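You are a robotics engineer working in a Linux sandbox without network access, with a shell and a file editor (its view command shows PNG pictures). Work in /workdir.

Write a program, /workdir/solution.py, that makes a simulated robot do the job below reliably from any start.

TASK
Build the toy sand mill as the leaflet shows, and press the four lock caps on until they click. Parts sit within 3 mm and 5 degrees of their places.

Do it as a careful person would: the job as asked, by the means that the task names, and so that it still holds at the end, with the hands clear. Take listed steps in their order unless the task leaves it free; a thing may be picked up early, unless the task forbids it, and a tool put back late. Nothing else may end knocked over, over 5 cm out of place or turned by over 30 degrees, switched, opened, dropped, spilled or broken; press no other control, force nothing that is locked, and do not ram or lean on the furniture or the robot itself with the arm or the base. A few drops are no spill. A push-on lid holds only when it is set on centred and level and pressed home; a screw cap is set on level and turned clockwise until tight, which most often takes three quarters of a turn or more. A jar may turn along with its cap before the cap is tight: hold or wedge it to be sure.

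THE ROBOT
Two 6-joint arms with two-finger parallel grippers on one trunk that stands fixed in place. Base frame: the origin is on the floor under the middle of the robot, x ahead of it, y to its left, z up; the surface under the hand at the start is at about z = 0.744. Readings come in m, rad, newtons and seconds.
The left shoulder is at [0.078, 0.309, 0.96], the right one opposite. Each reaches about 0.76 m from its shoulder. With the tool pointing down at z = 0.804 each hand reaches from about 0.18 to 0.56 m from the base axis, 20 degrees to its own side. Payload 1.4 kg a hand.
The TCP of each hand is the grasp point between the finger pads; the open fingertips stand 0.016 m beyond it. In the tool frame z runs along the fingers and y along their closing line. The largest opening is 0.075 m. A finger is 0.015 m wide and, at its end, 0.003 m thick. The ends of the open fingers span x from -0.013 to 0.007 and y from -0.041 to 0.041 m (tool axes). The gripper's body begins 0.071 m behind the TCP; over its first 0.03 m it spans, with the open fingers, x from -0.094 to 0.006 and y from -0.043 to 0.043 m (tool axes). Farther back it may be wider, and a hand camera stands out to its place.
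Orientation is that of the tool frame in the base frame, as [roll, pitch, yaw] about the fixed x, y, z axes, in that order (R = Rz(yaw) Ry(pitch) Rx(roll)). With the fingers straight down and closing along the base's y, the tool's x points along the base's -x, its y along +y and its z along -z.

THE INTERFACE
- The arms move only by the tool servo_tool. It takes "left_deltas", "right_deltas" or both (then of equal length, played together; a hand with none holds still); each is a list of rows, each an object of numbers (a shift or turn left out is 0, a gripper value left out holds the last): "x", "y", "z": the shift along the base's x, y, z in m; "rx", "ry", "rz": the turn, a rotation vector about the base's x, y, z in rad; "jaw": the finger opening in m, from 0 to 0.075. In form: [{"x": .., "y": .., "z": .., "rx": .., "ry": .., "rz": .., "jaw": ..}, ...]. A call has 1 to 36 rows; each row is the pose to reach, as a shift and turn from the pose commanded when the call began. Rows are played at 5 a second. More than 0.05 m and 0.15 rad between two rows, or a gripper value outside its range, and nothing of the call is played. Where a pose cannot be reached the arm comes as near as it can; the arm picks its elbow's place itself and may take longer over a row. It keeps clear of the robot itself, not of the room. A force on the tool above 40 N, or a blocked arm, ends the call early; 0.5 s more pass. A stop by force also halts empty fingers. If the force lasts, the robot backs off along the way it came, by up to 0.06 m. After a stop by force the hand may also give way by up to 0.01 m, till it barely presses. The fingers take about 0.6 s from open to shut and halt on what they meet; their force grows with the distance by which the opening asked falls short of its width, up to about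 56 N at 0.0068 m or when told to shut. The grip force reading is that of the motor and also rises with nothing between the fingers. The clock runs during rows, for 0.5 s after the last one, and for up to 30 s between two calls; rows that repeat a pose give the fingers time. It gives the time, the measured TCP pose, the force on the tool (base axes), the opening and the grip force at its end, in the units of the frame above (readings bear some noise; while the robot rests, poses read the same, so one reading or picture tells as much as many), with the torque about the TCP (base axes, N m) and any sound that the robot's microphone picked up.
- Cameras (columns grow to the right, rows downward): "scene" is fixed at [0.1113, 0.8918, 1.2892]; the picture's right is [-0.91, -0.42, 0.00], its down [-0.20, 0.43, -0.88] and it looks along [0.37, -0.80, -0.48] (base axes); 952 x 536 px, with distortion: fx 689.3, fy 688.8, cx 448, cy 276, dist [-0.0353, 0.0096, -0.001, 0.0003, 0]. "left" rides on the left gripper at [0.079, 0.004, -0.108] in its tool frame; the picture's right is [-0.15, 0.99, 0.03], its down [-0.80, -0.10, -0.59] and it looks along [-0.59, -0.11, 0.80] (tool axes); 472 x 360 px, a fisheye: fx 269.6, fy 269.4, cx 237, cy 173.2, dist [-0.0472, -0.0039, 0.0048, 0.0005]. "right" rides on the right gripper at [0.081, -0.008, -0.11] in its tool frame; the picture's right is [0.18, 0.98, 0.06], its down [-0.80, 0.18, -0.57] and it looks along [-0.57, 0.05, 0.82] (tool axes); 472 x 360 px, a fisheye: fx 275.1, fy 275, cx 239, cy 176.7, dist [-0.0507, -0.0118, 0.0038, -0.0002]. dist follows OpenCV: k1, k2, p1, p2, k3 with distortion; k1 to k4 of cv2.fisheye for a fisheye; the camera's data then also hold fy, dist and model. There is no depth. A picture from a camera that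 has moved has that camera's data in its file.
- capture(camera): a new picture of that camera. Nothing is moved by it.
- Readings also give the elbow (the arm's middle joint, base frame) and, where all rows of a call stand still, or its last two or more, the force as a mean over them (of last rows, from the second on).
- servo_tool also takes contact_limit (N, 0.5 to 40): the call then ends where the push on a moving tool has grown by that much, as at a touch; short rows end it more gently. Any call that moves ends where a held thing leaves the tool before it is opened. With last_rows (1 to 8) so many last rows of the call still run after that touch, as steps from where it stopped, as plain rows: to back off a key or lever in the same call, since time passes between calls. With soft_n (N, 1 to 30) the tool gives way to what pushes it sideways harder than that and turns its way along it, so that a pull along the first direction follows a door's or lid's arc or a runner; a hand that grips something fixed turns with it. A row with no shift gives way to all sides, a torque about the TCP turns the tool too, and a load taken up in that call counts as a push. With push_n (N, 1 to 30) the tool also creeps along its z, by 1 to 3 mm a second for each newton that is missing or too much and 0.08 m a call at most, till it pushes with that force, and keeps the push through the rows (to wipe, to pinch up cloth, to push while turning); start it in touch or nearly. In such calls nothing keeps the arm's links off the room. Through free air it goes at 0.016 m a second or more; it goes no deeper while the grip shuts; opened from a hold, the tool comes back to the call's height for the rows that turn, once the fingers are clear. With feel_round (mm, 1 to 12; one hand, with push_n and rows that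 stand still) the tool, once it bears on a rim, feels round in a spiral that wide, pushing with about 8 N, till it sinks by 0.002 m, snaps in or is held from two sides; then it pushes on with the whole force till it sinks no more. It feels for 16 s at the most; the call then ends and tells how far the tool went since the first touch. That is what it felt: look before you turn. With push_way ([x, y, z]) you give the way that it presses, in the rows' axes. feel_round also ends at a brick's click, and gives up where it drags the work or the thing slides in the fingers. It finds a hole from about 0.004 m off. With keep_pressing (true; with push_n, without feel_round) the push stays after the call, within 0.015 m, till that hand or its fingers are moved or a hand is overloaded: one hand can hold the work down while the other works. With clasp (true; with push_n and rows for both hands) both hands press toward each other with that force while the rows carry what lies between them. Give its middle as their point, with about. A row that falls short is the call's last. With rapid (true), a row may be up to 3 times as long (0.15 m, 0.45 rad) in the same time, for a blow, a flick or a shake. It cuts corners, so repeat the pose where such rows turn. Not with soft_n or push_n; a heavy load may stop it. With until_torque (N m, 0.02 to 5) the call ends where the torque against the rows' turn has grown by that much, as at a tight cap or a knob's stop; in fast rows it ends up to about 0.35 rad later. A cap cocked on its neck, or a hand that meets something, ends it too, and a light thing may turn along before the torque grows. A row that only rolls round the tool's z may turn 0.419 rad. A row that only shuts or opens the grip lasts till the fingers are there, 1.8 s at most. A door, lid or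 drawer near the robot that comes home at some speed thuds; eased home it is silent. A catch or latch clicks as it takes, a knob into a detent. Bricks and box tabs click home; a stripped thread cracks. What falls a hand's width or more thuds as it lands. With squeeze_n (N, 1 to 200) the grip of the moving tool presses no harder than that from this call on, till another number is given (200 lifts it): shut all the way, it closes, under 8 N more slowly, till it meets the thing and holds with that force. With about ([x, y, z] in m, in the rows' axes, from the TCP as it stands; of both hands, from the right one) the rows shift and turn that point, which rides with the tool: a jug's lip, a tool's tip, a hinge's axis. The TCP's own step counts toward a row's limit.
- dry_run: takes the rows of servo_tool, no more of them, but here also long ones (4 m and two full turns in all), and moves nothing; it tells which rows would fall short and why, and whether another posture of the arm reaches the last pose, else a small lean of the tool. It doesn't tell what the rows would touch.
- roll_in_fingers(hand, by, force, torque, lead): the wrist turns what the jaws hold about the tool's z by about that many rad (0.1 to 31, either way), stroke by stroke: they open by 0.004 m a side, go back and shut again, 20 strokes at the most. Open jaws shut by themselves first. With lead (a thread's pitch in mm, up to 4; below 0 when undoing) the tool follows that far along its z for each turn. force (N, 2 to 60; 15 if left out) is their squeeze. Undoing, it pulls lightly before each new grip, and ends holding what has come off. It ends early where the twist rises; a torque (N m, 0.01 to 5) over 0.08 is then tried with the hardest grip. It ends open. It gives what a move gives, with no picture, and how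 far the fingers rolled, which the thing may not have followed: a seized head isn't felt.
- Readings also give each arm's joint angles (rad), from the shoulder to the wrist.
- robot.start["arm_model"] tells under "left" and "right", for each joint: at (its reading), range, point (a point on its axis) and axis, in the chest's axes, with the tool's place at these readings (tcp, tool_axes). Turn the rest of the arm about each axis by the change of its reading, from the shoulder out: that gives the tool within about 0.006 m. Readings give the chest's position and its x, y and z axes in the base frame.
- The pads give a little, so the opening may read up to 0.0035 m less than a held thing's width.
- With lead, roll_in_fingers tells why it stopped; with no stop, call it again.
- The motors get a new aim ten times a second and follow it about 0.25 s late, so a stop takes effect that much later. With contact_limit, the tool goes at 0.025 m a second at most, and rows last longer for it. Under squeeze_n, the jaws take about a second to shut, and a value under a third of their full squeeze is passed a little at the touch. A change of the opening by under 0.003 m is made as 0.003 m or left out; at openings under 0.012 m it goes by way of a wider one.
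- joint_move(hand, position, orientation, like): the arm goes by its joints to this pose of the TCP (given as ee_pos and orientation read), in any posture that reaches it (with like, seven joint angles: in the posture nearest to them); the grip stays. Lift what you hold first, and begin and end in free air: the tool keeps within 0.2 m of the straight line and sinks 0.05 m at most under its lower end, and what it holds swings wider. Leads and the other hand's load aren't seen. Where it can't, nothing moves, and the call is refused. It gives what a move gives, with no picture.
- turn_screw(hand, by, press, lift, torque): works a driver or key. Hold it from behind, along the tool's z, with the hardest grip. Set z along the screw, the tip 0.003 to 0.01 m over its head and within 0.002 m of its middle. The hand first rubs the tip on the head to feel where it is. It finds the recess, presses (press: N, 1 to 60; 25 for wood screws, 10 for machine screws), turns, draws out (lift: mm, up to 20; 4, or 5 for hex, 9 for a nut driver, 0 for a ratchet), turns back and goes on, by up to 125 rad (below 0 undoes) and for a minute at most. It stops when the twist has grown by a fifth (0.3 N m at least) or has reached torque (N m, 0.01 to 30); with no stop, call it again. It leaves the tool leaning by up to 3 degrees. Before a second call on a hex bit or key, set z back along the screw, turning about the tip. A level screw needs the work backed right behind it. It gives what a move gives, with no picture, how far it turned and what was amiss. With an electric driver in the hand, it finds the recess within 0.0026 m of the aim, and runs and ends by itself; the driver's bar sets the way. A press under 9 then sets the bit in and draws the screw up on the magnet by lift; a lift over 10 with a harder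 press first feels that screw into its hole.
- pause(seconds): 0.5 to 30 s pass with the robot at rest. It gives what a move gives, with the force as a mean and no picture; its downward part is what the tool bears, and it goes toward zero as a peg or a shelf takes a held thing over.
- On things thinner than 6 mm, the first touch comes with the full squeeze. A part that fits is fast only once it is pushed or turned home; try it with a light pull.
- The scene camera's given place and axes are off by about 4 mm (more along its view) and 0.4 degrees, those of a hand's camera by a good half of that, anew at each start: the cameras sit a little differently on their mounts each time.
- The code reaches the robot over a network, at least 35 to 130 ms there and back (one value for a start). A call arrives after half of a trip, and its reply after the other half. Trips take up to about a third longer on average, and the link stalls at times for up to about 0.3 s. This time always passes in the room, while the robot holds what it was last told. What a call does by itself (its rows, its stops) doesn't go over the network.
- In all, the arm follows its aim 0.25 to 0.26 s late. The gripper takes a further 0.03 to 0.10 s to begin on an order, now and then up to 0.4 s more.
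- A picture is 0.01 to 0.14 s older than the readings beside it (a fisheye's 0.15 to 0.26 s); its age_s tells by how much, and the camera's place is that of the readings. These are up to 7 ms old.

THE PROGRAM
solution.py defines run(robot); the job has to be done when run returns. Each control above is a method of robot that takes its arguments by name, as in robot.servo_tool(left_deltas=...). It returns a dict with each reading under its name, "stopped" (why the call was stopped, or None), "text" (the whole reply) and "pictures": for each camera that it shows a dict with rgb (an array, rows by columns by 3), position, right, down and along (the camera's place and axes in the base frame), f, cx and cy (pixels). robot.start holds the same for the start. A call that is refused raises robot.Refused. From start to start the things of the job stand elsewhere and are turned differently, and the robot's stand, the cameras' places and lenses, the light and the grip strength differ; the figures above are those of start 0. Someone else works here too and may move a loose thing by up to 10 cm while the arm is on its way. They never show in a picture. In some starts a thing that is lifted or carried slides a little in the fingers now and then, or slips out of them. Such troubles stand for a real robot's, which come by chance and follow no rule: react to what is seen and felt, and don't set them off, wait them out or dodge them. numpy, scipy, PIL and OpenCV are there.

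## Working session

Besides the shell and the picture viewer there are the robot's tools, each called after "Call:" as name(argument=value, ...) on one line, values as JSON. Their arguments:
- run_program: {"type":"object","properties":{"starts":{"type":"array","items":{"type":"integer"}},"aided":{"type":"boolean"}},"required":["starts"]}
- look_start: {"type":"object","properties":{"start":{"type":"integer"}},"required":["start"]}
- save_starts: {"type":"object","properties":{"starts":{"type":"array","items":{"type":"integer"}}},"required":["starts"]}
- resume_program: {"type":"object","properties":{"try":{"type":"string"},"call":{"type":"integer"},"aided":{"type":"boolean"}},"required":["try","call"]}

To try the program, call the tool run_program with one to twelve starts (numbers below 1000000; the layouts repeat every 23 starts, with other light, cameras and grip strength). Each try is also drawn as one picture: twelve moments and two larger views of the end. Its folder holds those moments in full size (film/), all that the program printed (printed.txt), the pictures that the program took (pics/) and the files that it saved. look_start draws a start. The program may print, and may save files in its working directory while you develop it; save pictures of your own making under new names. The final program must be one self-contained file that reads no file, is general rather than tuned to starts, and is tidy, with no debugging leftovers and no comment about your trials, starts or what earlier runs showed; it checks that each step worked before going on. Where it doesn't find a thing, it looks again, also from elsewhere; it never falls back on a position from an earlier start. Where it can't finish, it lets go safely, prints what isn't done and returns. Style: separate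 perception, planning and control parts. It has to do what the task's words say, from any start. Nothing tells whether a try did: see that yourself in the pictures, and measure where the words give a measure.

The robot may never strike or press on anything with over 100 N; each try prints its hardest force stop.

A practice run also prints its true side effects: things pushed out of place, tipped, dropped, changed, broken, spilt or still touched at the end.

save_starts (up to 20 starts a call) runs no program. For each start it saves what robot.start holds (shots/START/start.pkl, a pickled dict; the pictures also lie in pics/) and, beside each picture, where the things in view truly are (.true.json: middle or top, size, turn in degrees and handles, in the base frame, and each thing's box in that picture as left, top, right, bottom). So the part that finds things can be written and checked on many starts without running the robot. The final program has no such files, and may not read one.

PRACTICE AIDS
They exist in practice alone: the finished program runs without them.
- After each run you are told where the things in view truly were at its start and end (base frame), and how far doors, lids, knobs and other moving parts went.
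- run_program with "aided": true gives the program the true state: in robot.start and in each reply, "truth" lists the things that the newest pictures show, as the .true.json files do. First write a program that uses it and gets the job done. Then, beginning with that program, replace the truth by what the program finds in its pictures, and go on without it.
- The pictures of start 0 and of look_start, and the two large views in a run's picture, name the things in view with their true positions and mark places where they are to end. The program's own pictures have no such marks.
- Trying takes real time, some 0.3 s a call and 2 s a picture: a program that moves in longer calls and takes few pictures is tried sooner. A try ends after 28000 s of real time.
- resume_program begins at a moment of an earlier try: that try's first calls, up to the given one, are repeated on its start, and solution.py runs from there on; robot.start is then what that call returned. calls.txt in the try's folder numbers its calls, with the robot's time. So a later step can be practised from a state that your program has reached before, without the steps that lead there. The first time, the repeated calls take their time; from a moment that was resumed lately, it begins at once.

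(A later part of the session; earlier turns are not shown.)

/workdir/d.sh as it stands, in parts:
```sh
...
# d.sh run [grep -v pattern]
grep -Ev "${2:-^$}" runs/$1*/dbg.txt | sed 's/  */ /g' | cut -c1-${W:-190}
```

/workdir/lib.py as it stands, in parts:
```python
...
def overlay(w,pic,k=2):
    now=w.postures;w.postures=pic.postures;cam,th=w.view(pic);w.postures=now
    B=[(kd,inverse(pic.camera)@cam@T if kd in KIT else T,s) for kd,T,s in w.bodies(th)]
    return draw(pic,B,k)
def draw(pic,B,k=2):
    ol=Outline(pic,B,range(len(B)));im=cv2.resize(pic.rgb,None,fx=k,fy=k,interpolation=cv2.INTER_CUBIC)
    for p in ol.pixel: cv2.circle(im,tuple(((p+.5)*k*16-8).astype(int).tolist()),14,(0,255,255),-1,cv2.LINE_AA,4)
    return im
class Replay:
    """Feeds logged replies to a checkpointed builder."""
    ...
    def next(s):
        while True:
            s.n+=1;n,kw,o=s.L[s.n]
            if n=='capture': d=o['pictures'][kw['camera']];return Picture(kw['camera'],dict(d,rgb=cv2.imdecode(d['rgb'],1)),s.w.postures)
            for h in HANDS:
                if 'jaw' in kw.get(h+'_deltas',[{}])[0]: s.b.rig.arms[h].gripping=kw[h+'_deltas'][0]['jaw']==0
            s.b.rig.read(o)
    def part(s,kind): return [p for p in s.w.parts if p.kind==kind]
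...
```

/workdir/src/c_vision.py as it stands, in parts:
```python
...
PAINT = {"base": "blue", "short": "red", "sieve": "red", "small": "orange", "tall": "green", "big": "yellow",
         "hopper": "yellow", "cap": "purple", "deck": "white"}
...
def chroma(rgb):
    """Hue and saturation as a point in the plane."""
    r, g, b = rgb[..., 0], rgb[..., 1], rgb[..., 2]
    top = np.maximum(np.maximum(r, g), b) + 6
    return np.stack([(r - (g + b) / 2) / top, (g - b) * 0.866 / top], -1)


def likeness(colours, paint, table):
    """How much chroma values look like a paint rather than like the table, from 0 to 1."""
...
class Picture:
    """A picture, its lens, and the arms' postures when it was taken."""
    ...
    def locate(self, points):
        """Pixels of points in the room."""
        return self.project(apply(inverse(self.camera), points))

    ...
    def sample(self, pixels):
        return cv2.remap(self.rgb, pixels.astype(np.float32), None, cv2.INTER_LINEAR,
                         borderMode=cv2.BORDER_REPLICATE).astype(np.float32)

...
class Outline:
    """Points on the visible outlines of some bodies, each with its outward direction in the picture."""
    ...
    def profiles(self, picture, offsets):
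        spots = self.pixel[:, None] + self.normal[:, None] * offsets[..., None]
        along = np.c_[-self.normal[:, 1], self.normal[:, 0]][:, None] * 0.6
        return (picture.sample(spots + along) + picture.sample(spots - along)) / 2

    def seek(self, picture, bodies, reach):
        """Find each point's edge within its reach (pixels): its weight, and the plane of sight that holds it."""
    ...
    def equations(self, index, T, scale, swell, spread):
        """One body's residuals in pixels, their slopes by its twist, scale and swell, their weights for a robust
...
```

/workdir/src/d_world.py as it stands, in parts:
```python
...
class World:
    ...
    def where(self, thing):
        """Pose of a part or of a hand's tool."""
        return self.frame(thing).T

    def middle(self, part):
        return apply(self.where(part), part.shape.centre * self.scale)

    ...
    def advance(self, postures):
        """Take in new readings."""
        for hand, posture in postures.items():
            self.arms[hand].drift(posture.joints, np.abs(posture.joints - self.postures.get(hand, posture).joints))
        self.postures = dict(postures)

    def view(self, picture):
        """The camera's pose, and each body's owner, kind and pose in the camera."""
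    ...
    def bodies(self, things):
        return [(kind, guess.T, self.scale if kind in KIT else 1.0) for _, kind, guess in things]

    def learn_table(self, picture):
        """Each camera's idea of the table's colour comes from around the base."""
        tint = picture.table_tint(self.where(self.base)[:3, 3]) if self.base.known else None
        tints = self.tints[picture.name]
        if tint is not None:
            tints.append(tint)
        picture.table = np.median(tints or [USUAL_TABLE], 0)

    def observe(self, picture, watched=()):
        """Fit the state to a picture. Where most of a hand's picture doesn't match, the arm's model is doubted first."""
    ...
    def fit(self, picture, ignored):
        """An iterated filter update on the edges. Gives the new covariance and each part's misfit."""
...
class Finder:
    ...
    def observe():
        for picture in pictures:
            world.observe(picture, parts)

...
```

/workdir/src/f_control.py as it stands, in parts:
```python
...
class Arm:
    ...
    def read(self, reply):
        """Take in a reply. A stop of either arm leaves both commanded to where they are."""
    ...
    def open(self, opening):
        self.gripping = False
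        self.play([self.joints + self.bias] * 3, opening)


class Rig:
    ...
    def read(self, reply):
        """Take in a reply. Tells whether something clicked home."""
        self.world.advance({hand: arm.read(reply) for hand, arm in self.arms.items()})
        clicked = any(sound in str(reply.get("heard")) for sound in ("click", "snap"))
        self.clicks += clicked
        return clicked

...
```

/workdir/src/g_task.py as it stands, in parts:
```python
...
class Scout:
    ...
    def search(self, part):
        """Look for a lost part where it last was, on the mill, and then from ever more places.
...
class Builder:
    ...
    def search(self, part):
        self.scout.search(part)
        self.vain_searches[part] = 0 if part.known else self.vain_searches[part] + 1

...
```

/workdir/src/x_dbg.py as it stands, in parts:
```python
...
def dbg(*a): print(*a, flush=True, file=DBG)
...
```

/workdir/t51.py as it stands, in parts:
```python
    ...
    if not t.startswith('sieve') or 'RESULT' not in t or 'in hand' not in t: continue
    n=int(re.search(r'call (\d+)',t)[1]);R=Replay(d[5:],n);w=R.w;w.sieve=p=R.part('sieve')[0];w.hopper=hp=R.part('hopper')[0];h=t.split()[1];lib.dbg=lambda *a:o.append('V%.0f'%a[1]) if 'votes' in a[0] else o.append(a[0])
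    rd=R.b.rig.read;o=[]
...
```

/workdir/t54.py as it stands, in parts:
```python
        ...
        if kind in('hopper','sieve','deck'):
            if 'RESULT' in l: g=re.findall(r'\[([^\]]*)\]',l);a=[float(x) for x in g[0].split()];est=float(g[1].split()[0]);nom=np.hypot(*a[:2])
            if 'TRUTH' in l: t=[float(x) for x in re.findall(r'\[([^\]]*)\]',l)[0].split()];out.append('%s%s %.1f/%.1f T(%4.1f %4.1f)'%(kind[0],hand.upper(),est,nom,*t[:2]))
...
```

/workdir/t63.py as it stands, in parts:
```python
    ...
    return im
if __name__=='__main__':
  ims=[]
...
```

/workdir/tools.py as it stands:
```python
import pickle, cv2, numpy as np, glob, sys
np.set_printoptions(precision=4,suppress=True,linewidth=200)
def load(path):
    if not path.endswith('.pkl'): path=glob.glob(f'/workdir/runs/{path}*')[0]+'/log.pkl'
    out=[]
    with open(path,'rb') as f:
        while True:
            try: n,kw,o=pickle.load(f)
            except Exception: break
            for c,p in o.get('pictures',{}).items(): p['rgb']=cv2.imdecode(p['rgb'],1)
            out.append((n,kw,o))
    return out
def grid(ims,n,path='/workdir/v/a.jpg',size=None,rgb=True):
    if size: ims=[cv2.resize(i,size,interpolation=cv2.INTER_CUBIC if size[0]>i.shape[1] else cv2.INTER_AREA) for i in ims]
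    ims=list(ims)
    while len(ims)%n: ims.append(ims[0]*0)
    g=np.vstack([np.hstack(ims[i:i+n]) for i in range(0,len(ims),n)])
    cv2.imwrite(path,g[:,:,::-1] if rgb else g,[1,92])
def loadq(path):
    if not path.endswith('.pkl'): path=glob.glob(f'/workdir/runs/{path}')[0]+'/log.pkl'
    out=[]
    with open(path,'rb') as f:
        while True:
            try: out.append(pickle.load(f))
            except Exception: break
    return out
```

View /workdir/v/a.jpg

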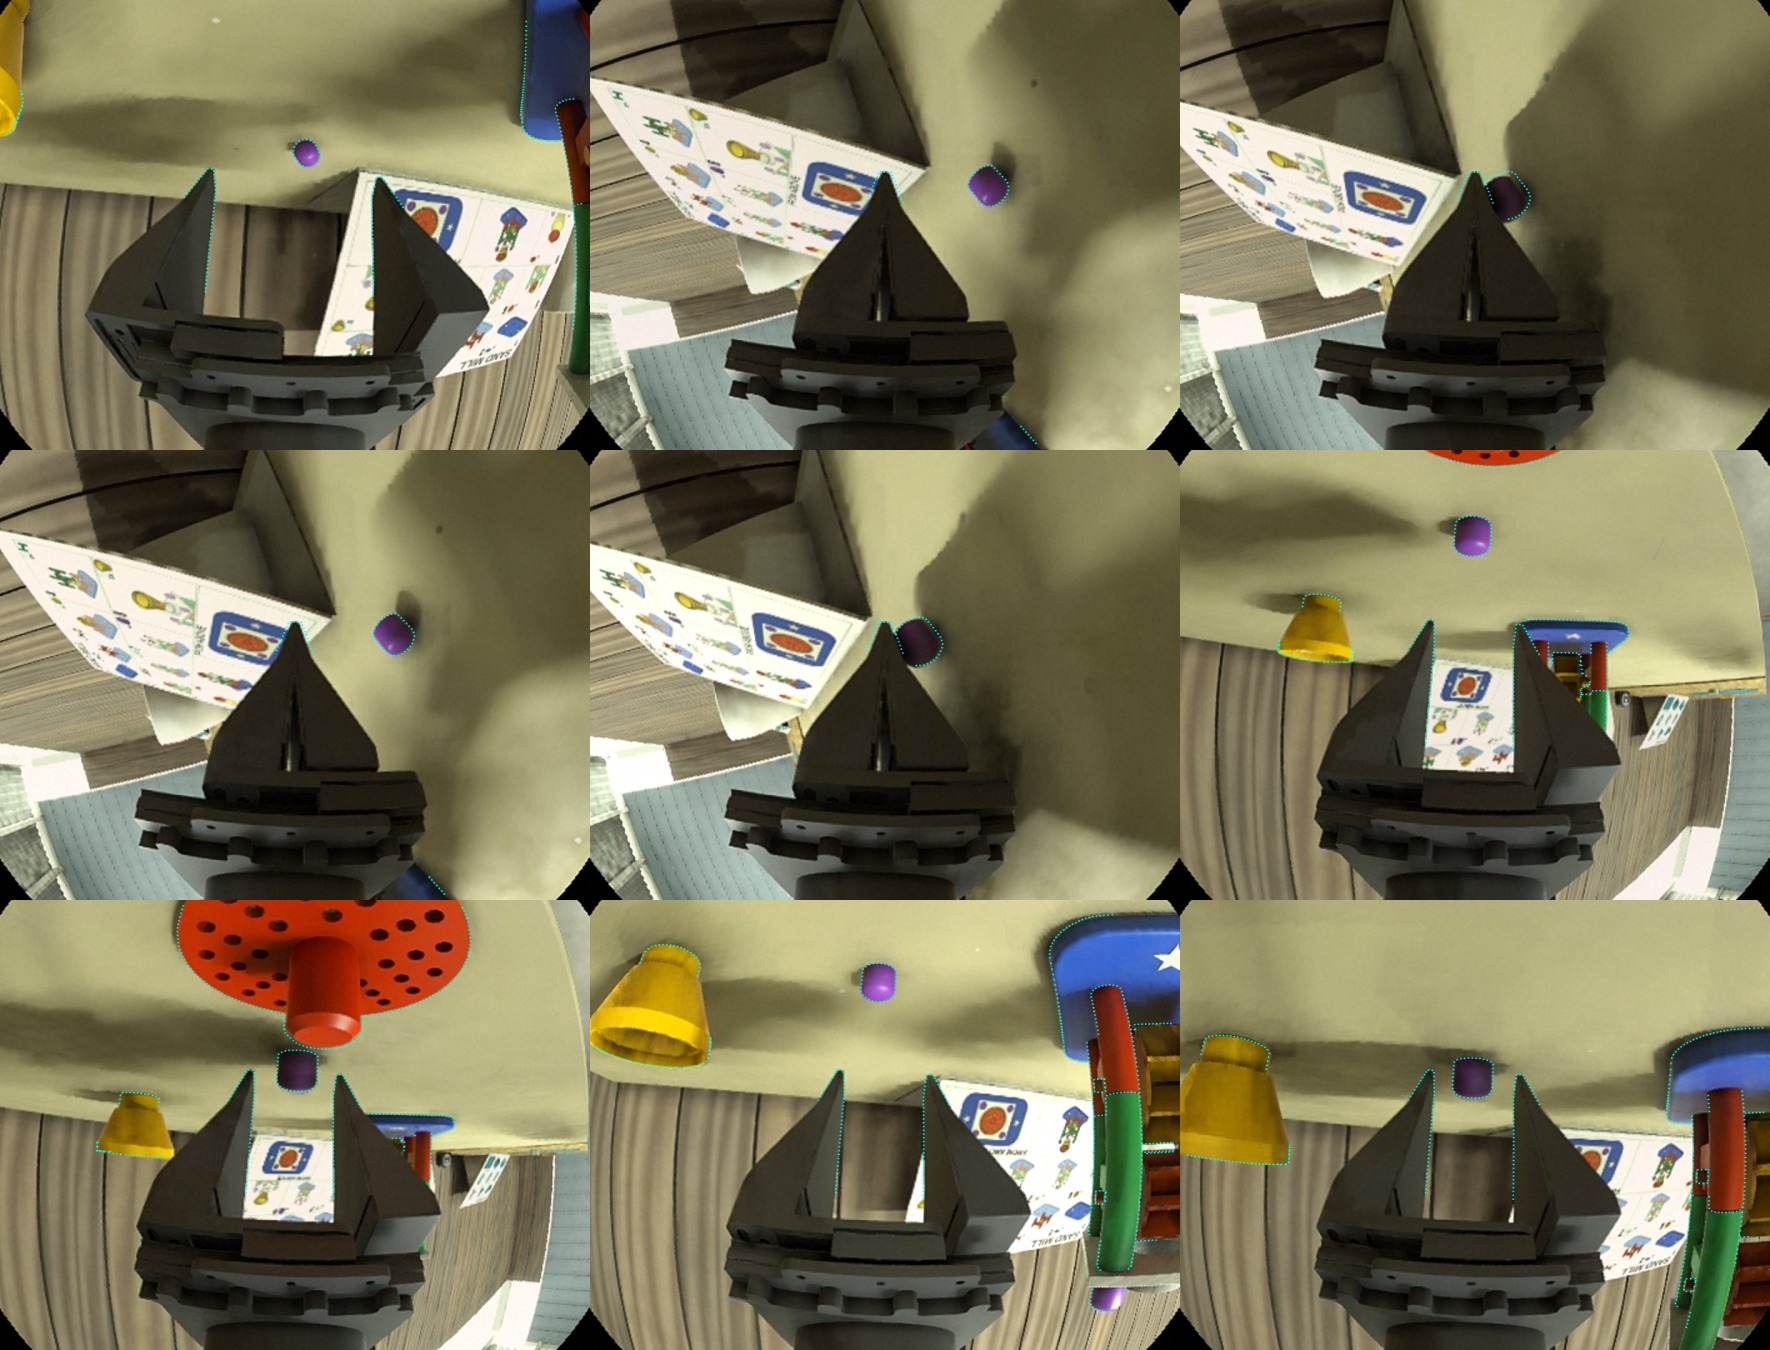

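```bash
cd /workdir && sed -n '1,35p;93,122p;221,307p' src/c_vision.py; grep -n "PAINT\|USUAL_TABLE" src/a_head.py src/b_shapes.py | head
```

```text
# ======================================================================================
# Perception: pictures, colours and edges
# ======================================================================================

PAINT = {"base": "blue", "short": "red", "sieve": "red", "small": "orange", "tall": "green", "big": "yellow",
         "hopper": "yellow", "cap": "purple", "deck": "white"}
# Range of hue in degrees, usual chroma, and usual chroma distance from the table top.
COLOURS = {"blue": (195, 246, (-0.41, -0.33), 0.75), "red": (-25, 26, (0.68, 0.08), 0.48),
           "orange": (0, 37, (0.6, 0.22), 0.38), "yellow": (27, 66, (0.47, 0.49), 0.38),
           "green": (80, 160, (-0.19, 0.45), 0.48), "purple": (250, 325, (0.06, -0.42), 0.58)}
USUAL_TABLE = np.array([0.2, 0.16])


def chroma(rgb):
    """Hue and saturation as a point in the plane."""
    r, g, b = rgb[..., 0], rgb[..., 1], rgb[..., 2]
    top = np.maximum(np.maximum(r, g), b) + 6
    return np.stack([(r - (g + b) / 2) / top, (g - b) * 0.866 / top], -1)


def likeness(colours, paint, table):
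    """How much chroma values look like a paint rather than like the table, from 0 to 1."""
    if paint == "white":
        way = unit(np.array([0.04, 0.03]) - table)
        near = np.clip((0.24 - np.linalg.norm(colours - (table + 0.18 * way), axis=-1)) / 0.08, 0, 1)
        return near * np.clip(((colours - table) @ way - 0.05) / 0.06, 0, 1)
    low, high, usual, contrast = COLOURS[paint]
    hue = np.degrees(np.arctan2(colours[..., 1], colours[..., 0]))
    inside = (high - low) / 2 - np.abs(wrap(hue - (low + high) / 2, 360))
    strength = (colours - table) @ unit(usual - table) / contrast
    return np.clip(0.5 + inside / 8, 0, 1) * np.clip((strength - 0.3) / 0.4, 0, 1)


    def sample(self, pixels):
        return cv2.remap(self.rgb, pixels.astype(np.float32), None, cv2.INTER_LINEAR,
                         borderMode=cv2.BORDER_REPLICATE).astype(np.float32)

    def table_tint(self, spot):
        """The chroma of the table top around a spot on it, or None if too little of it shows."""
        pixels = self.locate(spot + level(np.vstack([circle(r, 60) for r in np.arange(0.08, 0.22, 0.015)]), 0))
        rgb = self.sample(pixels[None])[0][self.inside(pixels)]
        colours = chroma(rgb)
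        plausible = (np.linalg.norm(colours - USUAL_TABLE, axis=1) < 0.19) & (rgb.max(1) > 100)
        return np.median(colours[plausible], 0) if plausible.sum() > 60 else None


def shown(pictures, part):
    """True or False where pictures tell whether a part is where it is believed to be, else None.
    Parts of the mill hide each other, so for them one good view is enough."""
    counts, shares = np.array([picture.matches.get(part, (0, 0.0)) for picture in pictures]).T
    if part.built and np.any((counts >= 15) & (shares >= 0.55)):
        return True
    return None if counts.sum() < 10 else bool(counts @ shares >= 0.55 * counts.sum())


def landmarks(picture):
    """The share of the standing parts' edges that a picture matches, and how many separate things match."""
    matches = [(part, count, share) for part, (count, share) in picture.matches.items() if part.holder not in HANDS]
    total = sum(count for _, count, _ in matches)
    things = {part.holder or part for part, count, share in matches if count >= 10 and share > 0.6}
    return sum(count * share for _, count, share in matches) / total if total >= 30 else 1.0, len(things)


    def keep(self, mask):
        for name, value in list(vars(self).items()):
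            setattr(self, name, value[mask])

    def profiles(self, picture, offsets):
        spots = self.pixel[:, None] + self.normal[:, None] * offsets[..., None]
        along = np.c_[-self.normal[:, 1], self.normal[:, 0]][:, None] * 0.6
        return (picture.sample(spots + along) + picture.sample(spots - along)) / 2

    def seek(self, picture, bodies, reach):
        """Find each point's edge within its reach (pixels): its weight, and the plane of sight that holds it."""
        self.weight, self.plane = np.zeros(0), np.zeros((0, 3))
        if not len(self.body):
            return
        paints = np.array([PAINT.get(b[0], "dark") for b in bodies])[self.body]
        rough, clearness = self.colour_step(picture, paints, reach + self.vague)
        found, steepness = self.steepest(picture, rough, (paints != "dark") & (paints != "white"))
        edge = self.pixel + self.normal * found[:, None]
        self.weight = np.clip((clearness - 0.2) / 0.3, 0, 1) * np.clip(steepness / 6, 0, 1) * picture.inside(edge)
        beside = edge + np.c_[-self.normal[:, 1], self.normal[:, 0]] * 0.5
        self.plane = unit(np.cross(picture.rays(beside), picture.rays(edge)))
        self.plane *= picture.focal[0] / np.linalg.norm(self.point, axis=1, keepdims=True)

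    def colour_step(self, picture, paints, reach):
        """Where along each normal the body's colour ends, and how clearly."""
        half = int(math.ceil(reach.max()))
        offsets = np.arange(-half - 3.0, half + 4.0)
        rgb = self.profiles(picture, offsets[None])
        like = np.zeros(rgb.shape[:2])
        for paint in np.unique(paints):
            some = rgb[paints == paint]
            if paint == "dark":
                light = some.max(2)
                value = np.clip(1.5 - (light - np.minimum(light.min(1, keepdims=True), 100)) / 35, 0, 1)
            else:
                value = likeness(chroma(some), paint, picture.table)
            if paint == "white":
                light = np.log(some.min(2) + 8)
                brightest = ndimage.maximum_filter1d(light * (value > 0.5), 9, axis=1)
                value *= np.clip(1.15 + (light - brightest) / 0.35, 0, 1)
            like[paints == paint] = value
        steps = ndimage.correlate1d(like, np.array([1, 1, 1, 0, -1, -1, -1]) / 3, axis=1)[:, 3:-3]
        share = offsets[3:-3] / reach[:, None]
        best = (steps * (1 - 0.5 * share ** 2) - 9 * (np.abs(share) > 1)).argmax(1)
        return offsets[3:-3][best], steps[np.arange(len(best)), best]

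    def steepest(self, picture, rough, coloured):
        """The edge to a fraction of a pixel. On coloured bodies, mere shading counts for little."""
        offsets = np.arange(-8, 9) * 0.5
        rgb = self.profiles(picture, rough[:, None] + offsets)
        own = rgb[:, 2:5].mean(1)
        change, shade = rgb[:, -5:-2].mean(1) - own, unit(own)
        change -= 0.75 * coloured[:, None] * shade * (change * shade).sum(1, keepdims=True)
        signal = np.einsum("nkc,nc->nk", rgb, unit(change))
        slope = signal[:, 2:] - signal[:, :-2]
        window = slope[:, 3:-3].argmax(1)[:, None] + np.arange(7)
        slope = np.take_along_axis(slope, window, 1)
        mass = np.maximum(slope - 0.4 * slope[:, 3:4], 0) + 1e-6
        return rough + (mass * offsets[1:-1][window]).sum(1) / mass.sum(1), slope[:, 3]

    def equations(self, index, T, scale, swell, spread):
        """One body's residuals in pixels, their slopes by its twist, scale and swell, their weights for a robust
        fit with this spread, and how well each point is matched."""
        own = self.body == index
        arm = self.local[own] @ T[:3, :3].T
        point, plane = arm * scale + T[:3, 3], self.plane[own]
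        slopes = np.c_[plane, np.cross(point, plane), (plane * arm).sum(1), np.ones(len(point))]
        residual, vague = (plane * point).sum(1) + swell, self.vague[own]
        weight = self.weight[own] / (spread ** 2 + residual ** 2 + (3 * vague) ** 2)
        return residual, slopes, weight, self.weight[own] * (np.abs(residual) < 2.2 * spread + vague)

    def common_shift(self, picture, bodies, reach):
        """Seek the edges at the one shift of the whole picture that puts the outlines best on their colours.
        Gives its length."""
        paints = np.array([PAINT.get(b[0], "dark") for b in bodies])[self.body]
        colours = chroma(cv2.blur(picture.rgb, (5, 5)).astype(np.float32))
        steps = np.arange(-reach, reach + 1, 2.5)
        shifts = np.stack(np.meshgrid(steps, steps), -1).reshape(-1, 1, 2)
        score = -4 * (shifts[:, 0] ** 2).sum(1) / reach ** 2
        for paint in set(paints) & set(COLOURS):
            like = likeness(colours, paint, picture.table).astype(np.float32)
            for sign in (1, -1):
                spots = (self.pixel - sign * 3.5 * self.normal)[paints == paint] + shifts
                score += sign * cv2.remap(like, spots.astype(np.float32), None, cv2.INTER_NEAREST,
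                                          borderMode=cv2.BORDER_REPLICATE).sum(1)
        self.pixel = self.pixel + shifts[score.argmax()] * (paints != "dark")[:, None]
        return np.linalg.norm(shifts[score.argmax()])
```

```bash
cd /workdir && ls runs/021_start131/ck | sort -n | tr '\n' ' '; cat > t80.py <<'E'
from lib import *
np.set_printoptions(precision=3,suppress=True,linewidth=200)
R=Replay('021_start131',589);w=R.w
cap=min(R.part('cap'),key=lambda p:np.linalg.norm(w.where(p)[:2,3]-[.45,-.267]))
for i in range(2):
    pic=R.next();w.advance(pic.postures);pic.camera=w.view(pic)[0];w.learn_table(pic)
    x,P=w.x.copy(),w.P
    post,mis=w.fit(pic,[]);print({p.kind:round(m,1) for p,m in mis.items()},{p.kind:m for p,m in pic.matches.items()},pic.matches[cap],mis[cap])
    px=pic.locate(w.middle(cap)[None]);c=pic.sample(px+np.array([[0,0],[5,0],[-5,0],[0,5],[0,-5],[20,0],[0,-20]]));print(c,chroma(c),pic.table,likeness(c,PAINT['cap'],pic.table))
    w.x,w.P=x,P;w.observe(pic,[cap]);print(pic.matches[cap])
E
python3 t80.py
```

```text
0.pkl 24.pkl 37.pkl 45.pkl 63.pkl 92.pkl 109.pkl 143.pkl 176.pkl 209.pkl 223.pkl 246.pkl 264.pkl 294.pkl 309.pkl 342.pkl 375.pkl 413.pkl 428.pkl 441.pkl 446.pkl 459.pkl 464.pkl 477.pkl 482.pkl 496.pkl 501.pkl 515.pkl 520.pkl 533.pkl 538.pkl 552.pkl 557.pkl 570.pkl 575.pkl 589.pkl {'base': np.float64(2.9), 'tall': np.float64(0.9), 'short': np.float64(0.9), 'hopper': np.float64(0.0), 'sieve': np.float64(2.1), 'big': np.float64(1.0), 'cap': np.float64(0.2)} {'base': (38, np.float64(0.9736842105263158)), 'tall': (17, np.float64(0.8823529411764706)), 'short': (6, np.float64(1.0)), 'hopper': (58, np.float64(0.9310344827586207)), 'sieve': (30, np.float64(1.0)), 'big': (29, np.float64(0.6861782126759666)), 'cap': (34, np.float64(0.8586387128670876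))} (34, np.float64(0.8586387128670876)) 0.17739213661115266Traceback (most recent call last):
  File "/workdir/t80.py", line 9, in <module>
    px=pic.locate(w.middle(cap)[None]);c=pic.sample(px+np.array([[0,0],[5,0],[-5,0],[0,5],[0,-5],[20,0],[0,-20]]));print(c,chroma(c),pic.table,likeness(c,PAINT['cap'],pic.table))
                                         ~~~~~~~~~~^^^^^^^^^^^^^^^^^^^^^^^^^^^^^^^^^^^^^^^^^^^^^^^^^^^^^^^^^^^^^^^
  File "/workdir/src/c_vision.py", line 94, in sample
    return cv2.remap(self.rgb, pixels.astype(np.float32), None, cv2.INTER_LINEAR,
           ~~~~~~~~~^^^^^^^^^^^^^^^^^^^^^^^^^^^^^^^^^^^^^^^^^^^^^^^^^^^^^^^^^^^^^
                     borderMode=cv2.BORDER_REPLICATE).astype(np.float32)
                     ^^^^^^^^^^^^^^^^^^^^^^^^^^^^^^^^
cv2.error: OpenCV(4.12.0) /io/opencv/modules/imgproc/src/imgwarp.cpp:1821: error: (-215:Assertion failed) ((map1.type() == CV_32FC2 || map1.type() == CV_16SC2) && map2.empty()) || (map1.type() == CV_32FC1 && map2.type() == CV_32FC1) in function 'remap'
```

```bash
cd /workdir && sed -i 's/\[0,-20\]\]));print/[0,-20]])[None])[0];print/' t80.py && python3 t80.py 2>&1 | sed 's/np.float64//g' | cut -c1-250
```

```text
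{'base': (2.9), 'tall': (0.9), 'short': (0.9), 'hopper': (0.0), 'sieve': (2.1), 'big': (1.0), 'cap': (0.2)} {'base': (38, (0.9736842105263158)), 'tall': (17, (0.8823529411764706)), 'short': (6, (1.0)), 'hopper': (58, (0.9310344827586207)), 'sieve': (
Traceback (most recent call last):
  File "/workdir/t80.py", line 9, in <module>
    px=pic.locate(w.middle(cap)[None]);c=pic.sample(px+np.array([[0,0],[5,0],[-5,0],[0,5],[0,-5],[20,0],[0,-20]])[None])[0];print(c,chroma(c),pic.table,likeness(c,PAINT['cap'],pic.table))
                                                                                                                                                        ~~~~~~~~^^^^^^^^^^^^^^^^^^^^^^^^^^
  File "/workdir/src/c_vision.py", line 32, in likeness
    strength = (colours - table) @ unit(usual - table) / contrast
                ~~~~~~~~^~~~~~~
ValueError: operands could not be broadcast together with shapes (7,3) (2,) 
```

```bash
cd /workdir && sed -i 's/likeness(c,/likeness(chroma(c),/' t80.py && python3 t80.py 2>&1 | sed 's/np.float64//g' | cut -c1-450
```

```text
{'base': (2.9), 'tall': (0.9), 'short': (0.9), 'hopper': (0.0), 'sieve': (2.1), 'big': (1.0), 'cap': (0.2)} {'base': (38, (0.9736842105263158)), 'tall': (17, (0.8823529411764706)), 'short': (6, (1.0)), 'hopper': (58, (0.9310344827586207)), 'sieve': (30, (1.0)), 'big': (29, (0.6861782126759666)), 'cap': (34, (0.8586387128670876))} (34, (0.8586387128670876)) 0.17739213661115266
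[[108.  56. 130.]
 [119.  64. 147.]
 [ 89.  45. 101.]
 [142.  79. 174.]
 [ 89.  48.  97.]
 [161. 157. 113.]
 [164. 159. 118.]] [[ 0.1 -0.5]
 [ 0.1 -0.5]
 [ 0.1 -0.5]
 [ 0.1 -0.5]
 [ 0.2 -0.4]
 [ 0.2  0.2]
 [ 0.2  0.2]] [0.2 0.2] [1. 1. 1. 1. 1. 0. 0.]
(34, (0.8586346868079029))
{'base': (0.8), 'short': (0.1), 'hopper': (1.3), 'sieve': (1.4), 'big': (0.2), 'cap': (0.5)} {'base': (32, (0.96875)), 'short': (14, (1.0)), 'hopper': (50, (0.92)), 'sieve': (128, (0.890625)), 'big': (8, (0.7899524876093811)), 'cap': (38, (0.4231226942807877))} (38, (0.4231226942807877)) 0.5416567958274976
[[ 67.  38.  69.]
 [ 75.  44.  78.]
 [ 49.  28.  44.]
 [ 66.  36.  69.]
 [ 59.  33.  54.]
 [174. 170. 123.]
 [ 54.  49.  34.]] [[ 0.2 -0.4]
 [ 0.2 -0.4]
 [ 0.2 -0.3]
 [ 0.2 -0.4]
 [ 0.2 -0.3]
 [ 0.2  0.2]
 [ 0.2  0.2]] [0.2 0.2] [1. 1. 1. 1. 1. 0. 0.]
(38, 0.0)
```

```bash
cd /workdir && cat >> t80.py <<'E'
np.set_printoptions(precision=2,suppress=True,linewidth=200)
th=w.view(pic)[1];B=w.bodies(th);i=[k for k,t in enumerate(th) if t[0] is cap];ol=Outline(pic,B,i)
off=np.arange(-7,5.);rgb=ol.profiles(pic,off[None]);print(off)
for r in rgb[::4]: print(likeness(chroma(r),'purple',pic.table),r[:,1].astype(int),(r[:,1]-r[:,2]).astype(int))
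px=pic.locate(w.middle(cap)[None])[0];im=overlay(w,pic,8);x,y=(px*8).astype(int);cv2.imwrite('v/a.jpg',im[y-240:y+240,x-320:x+320,::-1])
E
python3 t80.py 2>&1 | tail -11; sed -n '148,178p' src/d_world.py; sed -n '168,208p' src/c_vision.py
```

```text
[-7. -6. -5. -4. -3. -2. -1.  0.  1.  2.  3.  4.]
[0. 0. 0. 0. 0. 0. 0. 0. 0. 0. 0. 0.] [ 22  21  21  23  20  20  36 123 180 182 177 176] [-5 -5 -5 -4 -2  3 14 28 40 47 48 48]
[0. 0. 0. 0. 0. 0. 0. 0. 0. 0. 0. 0.] [18 18 18 19 20 24 38 62 69 72 74 74] [-6 -3 -1  0  1  6 12 19 23 24 25 25]
[0. 0. 0. 0. 0. 0. 0. 0. 0. 0. 0. 0.] [19 17 16 15 14 13 13 21 35 39 42 45] [-5 -4 -3 -2 -1  0  3  7 11 14 18 19]
[0.84 0.38 0.   0.   0.   0.   0.   0.   0.   0.   0.   0.  ] [28 28 28 27 26 25 27 37 49 52 50 47] [-10  -8  -6  -6  -5  -4   0   6  12  15  19  23]
[1.   0.94 0.43 0.   0.   0.   0.   0.   0.   0.   0.   0.  ] [37 36 36 36 37 38 43 65 89 99 99 96] [-14 -11  -9  -7  -3   0   5  13  20  25  27  30]
[1.   1.   1.   1.   0.91 0.   0.   0.   0.   0.   0.   0.  ] [ 44  44  43  43  43  47  74 114 140 149 152 154] [-22 -19 -18 -16 -12  -4   7  22  33  40  41  42]
[1.   1.   1.   1.   0.95 0.   0.   0.   0.   0.   0.   0.  ] [ 39  37  37  38  38  40  54 104 159 176 176 176] [-28 -24 -20 -17 -12  -4   8  23  36  44  47  47]
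[1.   1.   1.   1.   1.   1.   0.84 0.   0.   0.   0.   0.  ] [ 42  43  44  47  51  59  76 104 137 160 174 177] [-35 -34 -32 -30 -27 -22 -14   0  18  34  45  49]
[1.   1.   1.   1.   1.   1.   0.86 0.   0.   0.   0.   0.  ] [ 30  30  31  30  33  40  57  93 144 167 177 181] [-21 -21 -22 -21 -18 -17 -13  -2  15  33  44  49]
[0.01 0.   0.   0.   0.   0.   0.   0.   0.   0.   0.   0.  ] [ 22  21  21  23  24  28  56 128 171 183 181 180] [-8 -7 -7 -5 -2  5 16 30 41 47 50 50]
class Silhouette:
    """A grid of a picture's rays around a part, each with how much its colour speaks for or against the part."""

    def __init__(self, world, picture, part, margin, count):
        camera, things = world.view(picture)
        others = [body for thing, body in zip(things, world.bodies(things)) if thing[0] is not part]
        self.kind, self.eye, self.scale, self.count = part.kind, inverse(camera), world.scale, count
        centre = apply(self.eye, world.middle(part))
        self.steps = np.linspace(-1, 1, count) * (part.shape.radius + margin) / np.linalg.norm(centre)
        self.facing = pose(turn=turning(centre, EZ))
        rays = unit(box(self.steps, self.steps, [1])) @ self.facing[:3, :3]
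        pixels = picture.project(rays)
        gain = likeness(chroma(picture.sample(pixels[None])[0]), PAINT[part.kind], picture.table) - 0.5
        which, depth = first_hits(others, rays)
        explained = np.array([PAINT.get(body[0]) == PAINT[part.kind] for body in others] + [False])[which]
        self.rays, self.depth = rays, np.where(picture.inside(pixels), depth, 0)
        self.gain = np.where(explained, np.minimum(gain, 0), gain)

    def gains(self, T):
        """Those of the rays on which the part would show at this pose."""
        return self.gain[first_hits([(self.kind, self.eye @ T, self.scale)], self.rays)[1] < self.depth]

    def votes(self, points):
        """The gains of the rays through points in the room, or zero where these don't show."""
        points = apply(self.facing @ self.eye, points)
        cells = (points[:, :2] / np.maximum(points[:, 2:], 1e-3) - self.steps[0]) / (self.steps[1] - self.steps[0])
        within = np.clip(cells, 0, self.count - 1)
        index = np.rint(within).astype(int) @ [self.count, 1]
        return self.gain[index] * (within == cells).all(1) * (np.linalg.norm(points, axis=1) < self.depth[index])


class Outline:
    """Points on the visible outlines of some bodies, each with its outward direction in the picture."""

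    def __init__(self, picture, bodies, wanted, spacing=3.0):
        rows = [(np.zeros(0, int), np.zeros(0)) + (np.zeros((0, 3)),) * 4]
        for index in wanted:
            kind, T, scale = bodies[index]
            for local, ahead, wall in self.trace(picture, SHAPES[kind], T, scale, spacing):
                rows.append((np.full(len(local), index), np.full(len(local), wall), local,
                             *(apply(T, p * scale) for p in (local, ahead, local - max(wall, 0) / 2 * EZ))))
        self.body, wall, self.local, self.point, ahead, below = (np.concatenate(c) for c in zip(*rows))
        self.pixel, self.is_mark = picture.project(self.point), wall >= 0
        along = unit(picture.project(ahead) - self.pixel)
        self.normal = np.c_[along[:, 1], -along[:, 0]]
        # Where a mark's wall shows, the light decides whether its top or its foot makes the edge.
        self.vague = np.maximum(((picture.project(below) - self.pixel) * self.normal).sum(1), 0)
        walled = self.vague > 0
        self.local[walled, 2] -= wall[walled] / 2
        self.point[walled], self.pixel[walled] = below[walled], picture.project(below[walled])
        self.keep(picture.inside(self.pixel, 4) & (self.point[:, 2] > 0.01))
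        self.keep(self.visible(picture, bodies))

    @staticmethod
    def trace(picture, shape, T, scale, spacing):
        centre = apply(T, shape.centre * scale)
        size = 1.2 * shape.radius / np.linalg.norm(centre) * picture.focal[0]
        if not picture.inside(picture.project(centre[None]), -size)[0]:
            return
        eye = -T[:3, :3].T @ T[:3, 3] / scale
        for loop, wall in loops(shape, eye):
            loop = np.concatenate([loop, loop[:1]])
            length = np.linalg.norm(np.diff(unit(loop - eye), axis=0), axis=1) * picture.focal[0] + 1e-9
            ends = np.cumsum(length)
            count = max(int(ends[-1] / spacing), 4)
            at = (np.arange(count) + 0.5) * ends[-1] / count
            k = np.searchsorted(ends, at)
            pace = (loop[k + 1] - loop[k]) / length[k, None]
            local = loop[k + 1] - pace * (ends[k] - at)[:, None]
            yield local, local + 0.05 * pace, wall

    def visible(self, picture, bodies):
```

View /workdir/v/a.jpg

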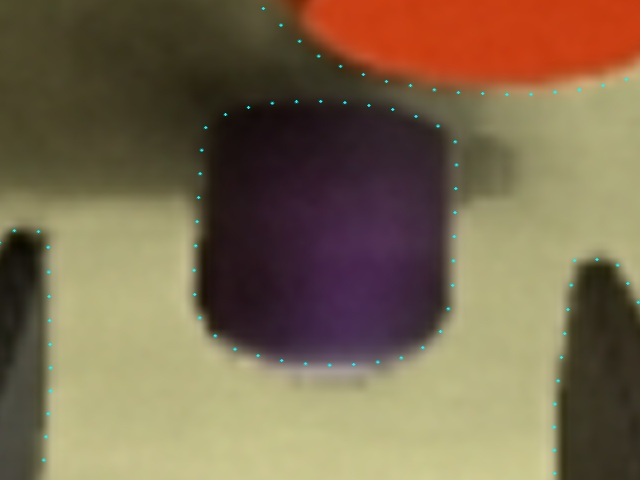

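```bash
cd /workdir && cat > t81.py <<'E'
import glob,re,collections,sys
import numpy as np
D=collections.defaultdict(list)
for d in sorted(glob.glob('runs/01[3-9]*')+glob.glob('runs/02[0-9]*')):
    try: L=open(d+'/dbg.txt').read().split('\n')
    except: continue
    for i,l in enumerate(L):
        if l.startswith('MOVE'):
            kind=l.split()[1];k=0
            for m in L[i+1:i+14]:
                if m.startswith(('MOVE','SETBACK')) or 'in hand' in m: break
                r=re.match(r'\s+pic (\d+) (\w+) (\w+) (\d+)/([\d.]+)$',m)
                if r and r[2]!='scene':
                    D[kind,k].append((float(r[5]),int(r[4]),d[5:].replace('_start','_'),int(r[1])));k+=1
for k in sorted(D):
    if k[1]>2: continue
    v=sorted(x for x in D[k] if x[0]>0);z=[x for x in D[k] if x[0]==0]
    print(k,len(v),'zeros',len(z),np.percentile([x[0] for x in v],[2,10,50]).round(2),' '.join('%.2f/%d:%s:%d'%x for x in v[:3]))
E
python3 t81.py; for s in 123 126 135; do grep -B6 -A8 SETBACK runs/021_start$s/dbg.txt | sed 's/  */ /g; s/array//g' | cut -c1-150; echo; done; grep -n "COLOURS" src/[a-h]_*.py | grep -v dev.py
```

```text
('base', 0) 6 zeros 0 [0.98 0.98 1.  ] 0.98/182:013_39:14 0.99/172:021_131:14 1.00/178:021_120:14
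('base', 1) 6 zeros 0 [0.88 0.88 0.95] 0.88/171:013_39:15 0.88/173:015_62:15 0.91/158:021_131:15
('base', 2) 6 zeros 0 [1. 1. 1.] 1.00/174:021_131:16 1.00/175:021_120:16 1.00/183:014_28:16
('big', 0) 78 zeros 4 [0.84 0.86 0.96] 0.73/180:014_27:42 0.83/161:018_2:119 0.84/163:021_133:36
('big', 1) 77 zeros 0 [0.75 0.83 0.93] 0.74/180:013_39:55 0.75/170:018_0:44 0.75/203:018_7:73
('big', 2) 76 zeros 0 [0.8  0.88 0.94] 0.74/182:014_27:44 0.79/158:018_0:45 0.81/153:014_28:66
('cap', 0) 266 zeros 5 [0.64 0.94 1.  ] 0.56/32:016_3:202 0.58/33:016_3:201 0.58/36:016_3:234
('cap', 1) 249 zeros 13 [0.62 0.8  1.  ] 0.55/40:021_135:101 0.56/37:016_9:207 0.57/35:016_3:235
('cap', 2) 238 zeros 0 [0.73 0.9  1.  ] 0.61/31:020_12:205 0.63/29:016_3:236 0.65/26:016_9:228
('deck', 0) 62 zeros 2 [0.91 0.94 0.98] 0.68/182:021_131:18 0.90/206:021_135:78 0.93/135:021_131:110
('deck', 1) 60 zeros 1 [0.74 0.87 0.94] 0.64/105:021_131:111 0.73/209:021_135:79 0.79/92:021_131:19
('deck', 2) 59 zeros 0 [0.83 0.87 0.95] 0.67/180:021_131:20 0.83/153:013_39:130 0.84/97:013_39:125
('hopper', 0) 47 zeros 0 [0.75 0.82 0.9 ] 0.65/126:020_13:269 0.76/92:015_62:199 0.81/120:021_135:144
('hopper', 1) 47 zeros 0 [0.6  0.76 0.89] 0.58/122:020_13:270 0.60/115:021_135:145 0.70/103:021_126:164
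('hopper', 2) 43 zeros 0 [0.76 0.88 0.93] 0.69/118:020_13:271 0.77/126:021_134:155 0.81/100:018_0:181
('short', 0) 146 zeros 0 [0.9  0.95 0.99] 0.59/193:018_2:52 0.88/146:020_9:24 0.90/141:020_0:32
('short', 1) 146 zeros 0 [0.83 0.87 0.96] 0.55/80:018_2:37 0.65/194:018_2:53 0.82/125:018_2:67
('short', 2) 145 zeros 0 [0.88 0.91 0.97] 0.57/183:018_2:50 0.69/119:018_2:38 0.84/120:013_24:16
('sieve', 0) 43 zeros 0 [0.9  0.94 1.  ] 0.87/92:013_39:206 0.90/99:021_126:177 0.91/92:015_62:235
('sieve', 1) 43 zeros 0 [0.81 0.9  1.  ] 0.73/98:016_9:265 0.82/20:013_63:175 0.85/96:021_132:157
('sieve', 2) 42 zeros 0 [0.56 0.75 1.  ] 0.44/9:013_23:159 0.59/10:013_63:176 0.60/10:013_40:142
('small', 0) 81 zeros 1 [0.83 0.91 0.97] 0.80/105:013_31:78 0.82/115:015_54:89 0.84/115:013_24:87
('small', 1) 80 zeros 0 [0.76 0.86 0.96] 0.69/163:013_39:103 0.74/63:018_1:127 0.78/79:013_24:88
('small', 2) 78 zeros 0 [0.85 0.91 0.96] 0.84/143:013_39:109 0.84/146:013_39:104 0.86/88:021_123:82
('tall', 0) 119 zeros 1 [0.88 0.92 0.98] 0.82/138:013_39:74 0.87/148:015_80:75 0.88/143:021_131:78
('tall', 1) 119 zeros 0 [0.79 0.88 0.93] 0.61/141:016_9:77 0.75/137:018_1:74 0.79/172:015_80:88
('tall', 2) 119 zeros 0 [0.86 0.89 0.93] 0.73/142:018_1:75 0.76/140:016_9:78 0.86/131:015_62:76
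 seen [ 0.5 0.8 0.8 3.4 -9.8 -13. ]
 in [ -0.7 -0.2 -1.8 -8.5 -23.8 -3.5] [-2.1 0.8 0.3]
 push 5 [ -0.4 -0.2 -0.8 -7.3 -25.8 -4.1] [ 0. -1.6 2.7]
 regain short
 pic 64 left tall 145/0.99 base 62/0.91 short 7/0.00
 pic 65 scene tall 23/0.91 base 85/1.00 short 10/0.00
SETBACK the short side frame isn't where it was
 pic 66 left base 98/1.00 tall 157/0.99 short 13/0.92 short 70/0.96 big 37/0.41
 pic 67 scene base 91/1.00 tall 52/0.94 short 53/0.94 short 13/0.00 big 58/0.74
 pic 68 left base 60/1.00 tall 132/0.98 short 81/0.99 short 40/0.95 big 78/0.44
 pic 69 scene base 58/0.97 tall 38/1.00 short 33/0.82 short 3/0.00 big 28/0.61
 INSPECT gone [] [('short', ([0.5, 0.1, 0.3])), ('short', ([0.4, 0.2, 0.2])), ('big', ([0.8, 0.3, 0.5]))]
MOVE tall left tilt 20 width 10 fit cost 0.5 [316.2 290.9 746.7] -> [426.2 55. 815. ] call 166 wall 273 cpu 26
 pic 70 left tall 141/0.95
 pic 71 left tall 141/0.88

 RESULT [ -0. -0.1 -0.3 -5.3 -2.2 -265.2] [0.2 0.3 0.3]
MOVE hopper right tilt 30 width 2 fit cost 0.5 [ 357.1 -352.6 739.2] -> [ 578. -345.1 895.4] call 406 wall 659 cpu 50
 pic 163 right hopper 126/0.87
 regain hopper
 pic 164 right hopper 103/0.70
 seen [ -59.5 25.8 -2.7 9.2 3. -192.2]
SETBACK the fingers don't get to the sand hopper
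MOVE hopper right tilt 29 width 2 fit cost 0.7 [ 301.3 -322.7 738.3] -> [ 578.1 -345.1 895.3] call 411 wall 668 cpu 52
 pic 165 right hopper 128/0.91
 pic 166 right hopper 123/0.82
 seen [ 0.4 1.1 -1.9 -6.3 -3.7 2.4]
 settle [-0.5 0.2 -0.9 -6.6 5.9 21.2]
 gap 0.7 of 2.0
 pic 167 right hopper 124/0.94
 pic 168 scene hopper 25/1.00

 pic 109 scene cap 14/1.00 base 67/1.00 tall 46/0.93
 RESULT [ -0. -0.1 -0.2 -1.4 -0.2 1309.5] [0.6 0.4 0.2]
MOVE cap right tilt 38 width 19 fit cost 2.4 [311.3 -70.6 738.6] -> [428.4 -19.4 898.8] call 270 wall 458 cpu 42
 pic 110 right cap 36/0.97
 regain cap
 pic 111 right cap 39/0.00
SETBACK the lock cap isn't where it was
 looking for cap [311.4 -70.6 746.5] 0.13
 pic 112 right cap 22/1.00
 pic 113 scene cap 14/1.00
 pic 114 right cap 22/1.00
 pic 115 scene cap 14/1.00
 examined cap True [311.7 -70.5 746.6] lean 1 []
 looking for cap [311.7 -70.5 746.6] 0.05546771478209884
 pic 116 right cap 19/1.00

src/c_vision.py:10:COLOURS = {"blue": (195, 246, (-0.41, -0.33), 0.75), "red": (-25, 26, (0.68, 0.08), 0.48),
src/c_vision.py:29:    low, high, usual, contrast = COLOURS[paint]
src/c_vision.py:300:        for paint in set(paints) & set(COLOURS):
src/d_world.py:509:        maps = {paint: likeness(colours, paint, picture.table) for paint in COLOURS}
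```

```bash
cd /workdir && cat > t82.py <<'E'
from lib import *
import re
out=[]
for d in sorted(glob.glob('runs/'+sys.argv[1])):
    for l in open(d+'/dbg.txt'):
        if l.startswith('MOVE cap'):
            c=int(re.search(r'call (\d+)',l)[1])
            try: R=Replay(d[5:],c)
            except Exception as e: print(d,c,repr(e)[:80]);continue
            globals()['DBG']=open('/dev/null','w')
            w=R.w;xy=np.array([float(v) for v in re.search(r'\[([^\]]*)\]',l)[1].split()])/1000
            cap=min(R.part('cap'),key=lambda p:np.linalg.norm(w.where(p)[:3,3]-xy))
            if cap.holder: continue
            for i in range(2):
                try: pic=R.next()
                except: break
                w.observe(pic)
                th=w.view(pic)[1];B=w.bodies(th);k=[k for k,t in enumerate(th) if t[0] is cap]
                if pic.name=='scene': break
                pic.matches={};out.append((d[5:],R.n,i,dict(vars(pic),postures={}),B,k))
    print(d,len(out),flush=True)
pickle.dump(out,open(sys.argv[2],'wb'))
E
(timeout 550 python3 t82.py '016*' o1/caps_a.pkl; timeout 250 python3 t82.py '018*' o1/caps_c.pkl) > o1/a.txt 2>&1 & timeout 550 python3 t82.py '02[01]*' o1/caps_b.pkl 2>&1 | tail -3; wait; tail -3 o1/a.txt
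```

```text
    pickle.dump(out,open(sys.argv[2],'wb'))
                    ~~~~^^^^^^^^^^^^^^^^^^
NotADirectoryError: [Errno 20] Not a directory: 'o1/caps_b.pkl'bash: o1/a.txt: Not a directory
tail: cannot open 'o1/a.txt' for reading: Not a directory
```

```bash
cd /workdir && mkdir -p dat; (timeout 550 python3 t82.py '016*' dat/caps_a.pkl; timeout 250 python3 t82.py '018*' dat/caps_c.pkl) > dat/a.txt 2>&1 & timeout 550 python3 t82.py '02[01]*' dat/caps_b.pkl 2>&1 | tail -3; wait; tail -12 dat/a.txt | cut -c1-150; ls -la dat
```

```text
runs/021_start133 146
runs/021_start134 154
runs/021_start135 164
runs/016_start2 0
runs/016_start3 31
runs/016_start4 48
runs/016_start6 58
runs/016_start7 58
runs/016_start9 82
runs/018_start0 10
runs/018_start1 18
runs/018_start2 26
runs/018_start3 54
runs/018_start4 90
runs/018_start7 98
total 173020
drwxr-xr-x  2 agent agent     4096 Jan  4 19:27 .
drwxr-xr-x 13 agent agent     4096 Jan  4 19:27 ..
-rw-r--r--  1 agent agent      263 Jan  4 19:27 a.txt
-rw-r--r--  1 agent agent 42224757 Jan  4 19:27 caps_a.pkl
-rw-r--r--  1 agent agent 84460040 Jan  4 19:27 caps_b.pkl
-rw-r--r--  1 agent agent 50470020 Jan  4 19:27 caps_c.pkl
```

```bash
cd /workdir && cat > t83.py <<'E'
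from lib import *
D=sum((pickle.load(open(f,'rb')) for f in sorted(glob.glob('dat/caps_*.pkl'))),[])
S=[]
for run,n,i,v,B,k in D:
    pic=Picture.__new__(Picture);pic.__dict__.update(v)
    if k: 
        ol=Outline(pic,B,k)
        if len(ol.body)>=10: S.append((run.replace('_start','_'),n,i,pic,B,k[0],ol))
def shares():
    r=[]
    for run,n,i,pic,B,k,ol in S:
        ol.seek(pic,B,np.full(len(ol.body),2.5));r.append(ol.equations(k,B[k][1],B[k][2],-.18,np.full(len(ol.body),2.5/4))[3].mean())
    return np.array(r)
if __name__=='__main__':
    r0=shares();o=np.argsort(r0)[:48];ims=[]
    for j in o:
        run,n,i,pic,B,k,ol=S[j];im=draw(pic,B,3);c=cv2.getRectSubPix(im,(200,170),tuple(map(float,3*ol.pixel.mean(0))));cv2.putText(c,'%d %s %.2f'%(j,run,r0[j]),(2,14),0,.5,(255,255,255),1);ims.append(c)
    grid(ims,8)
E
python3 t83.py
```

```text
(no output)
```

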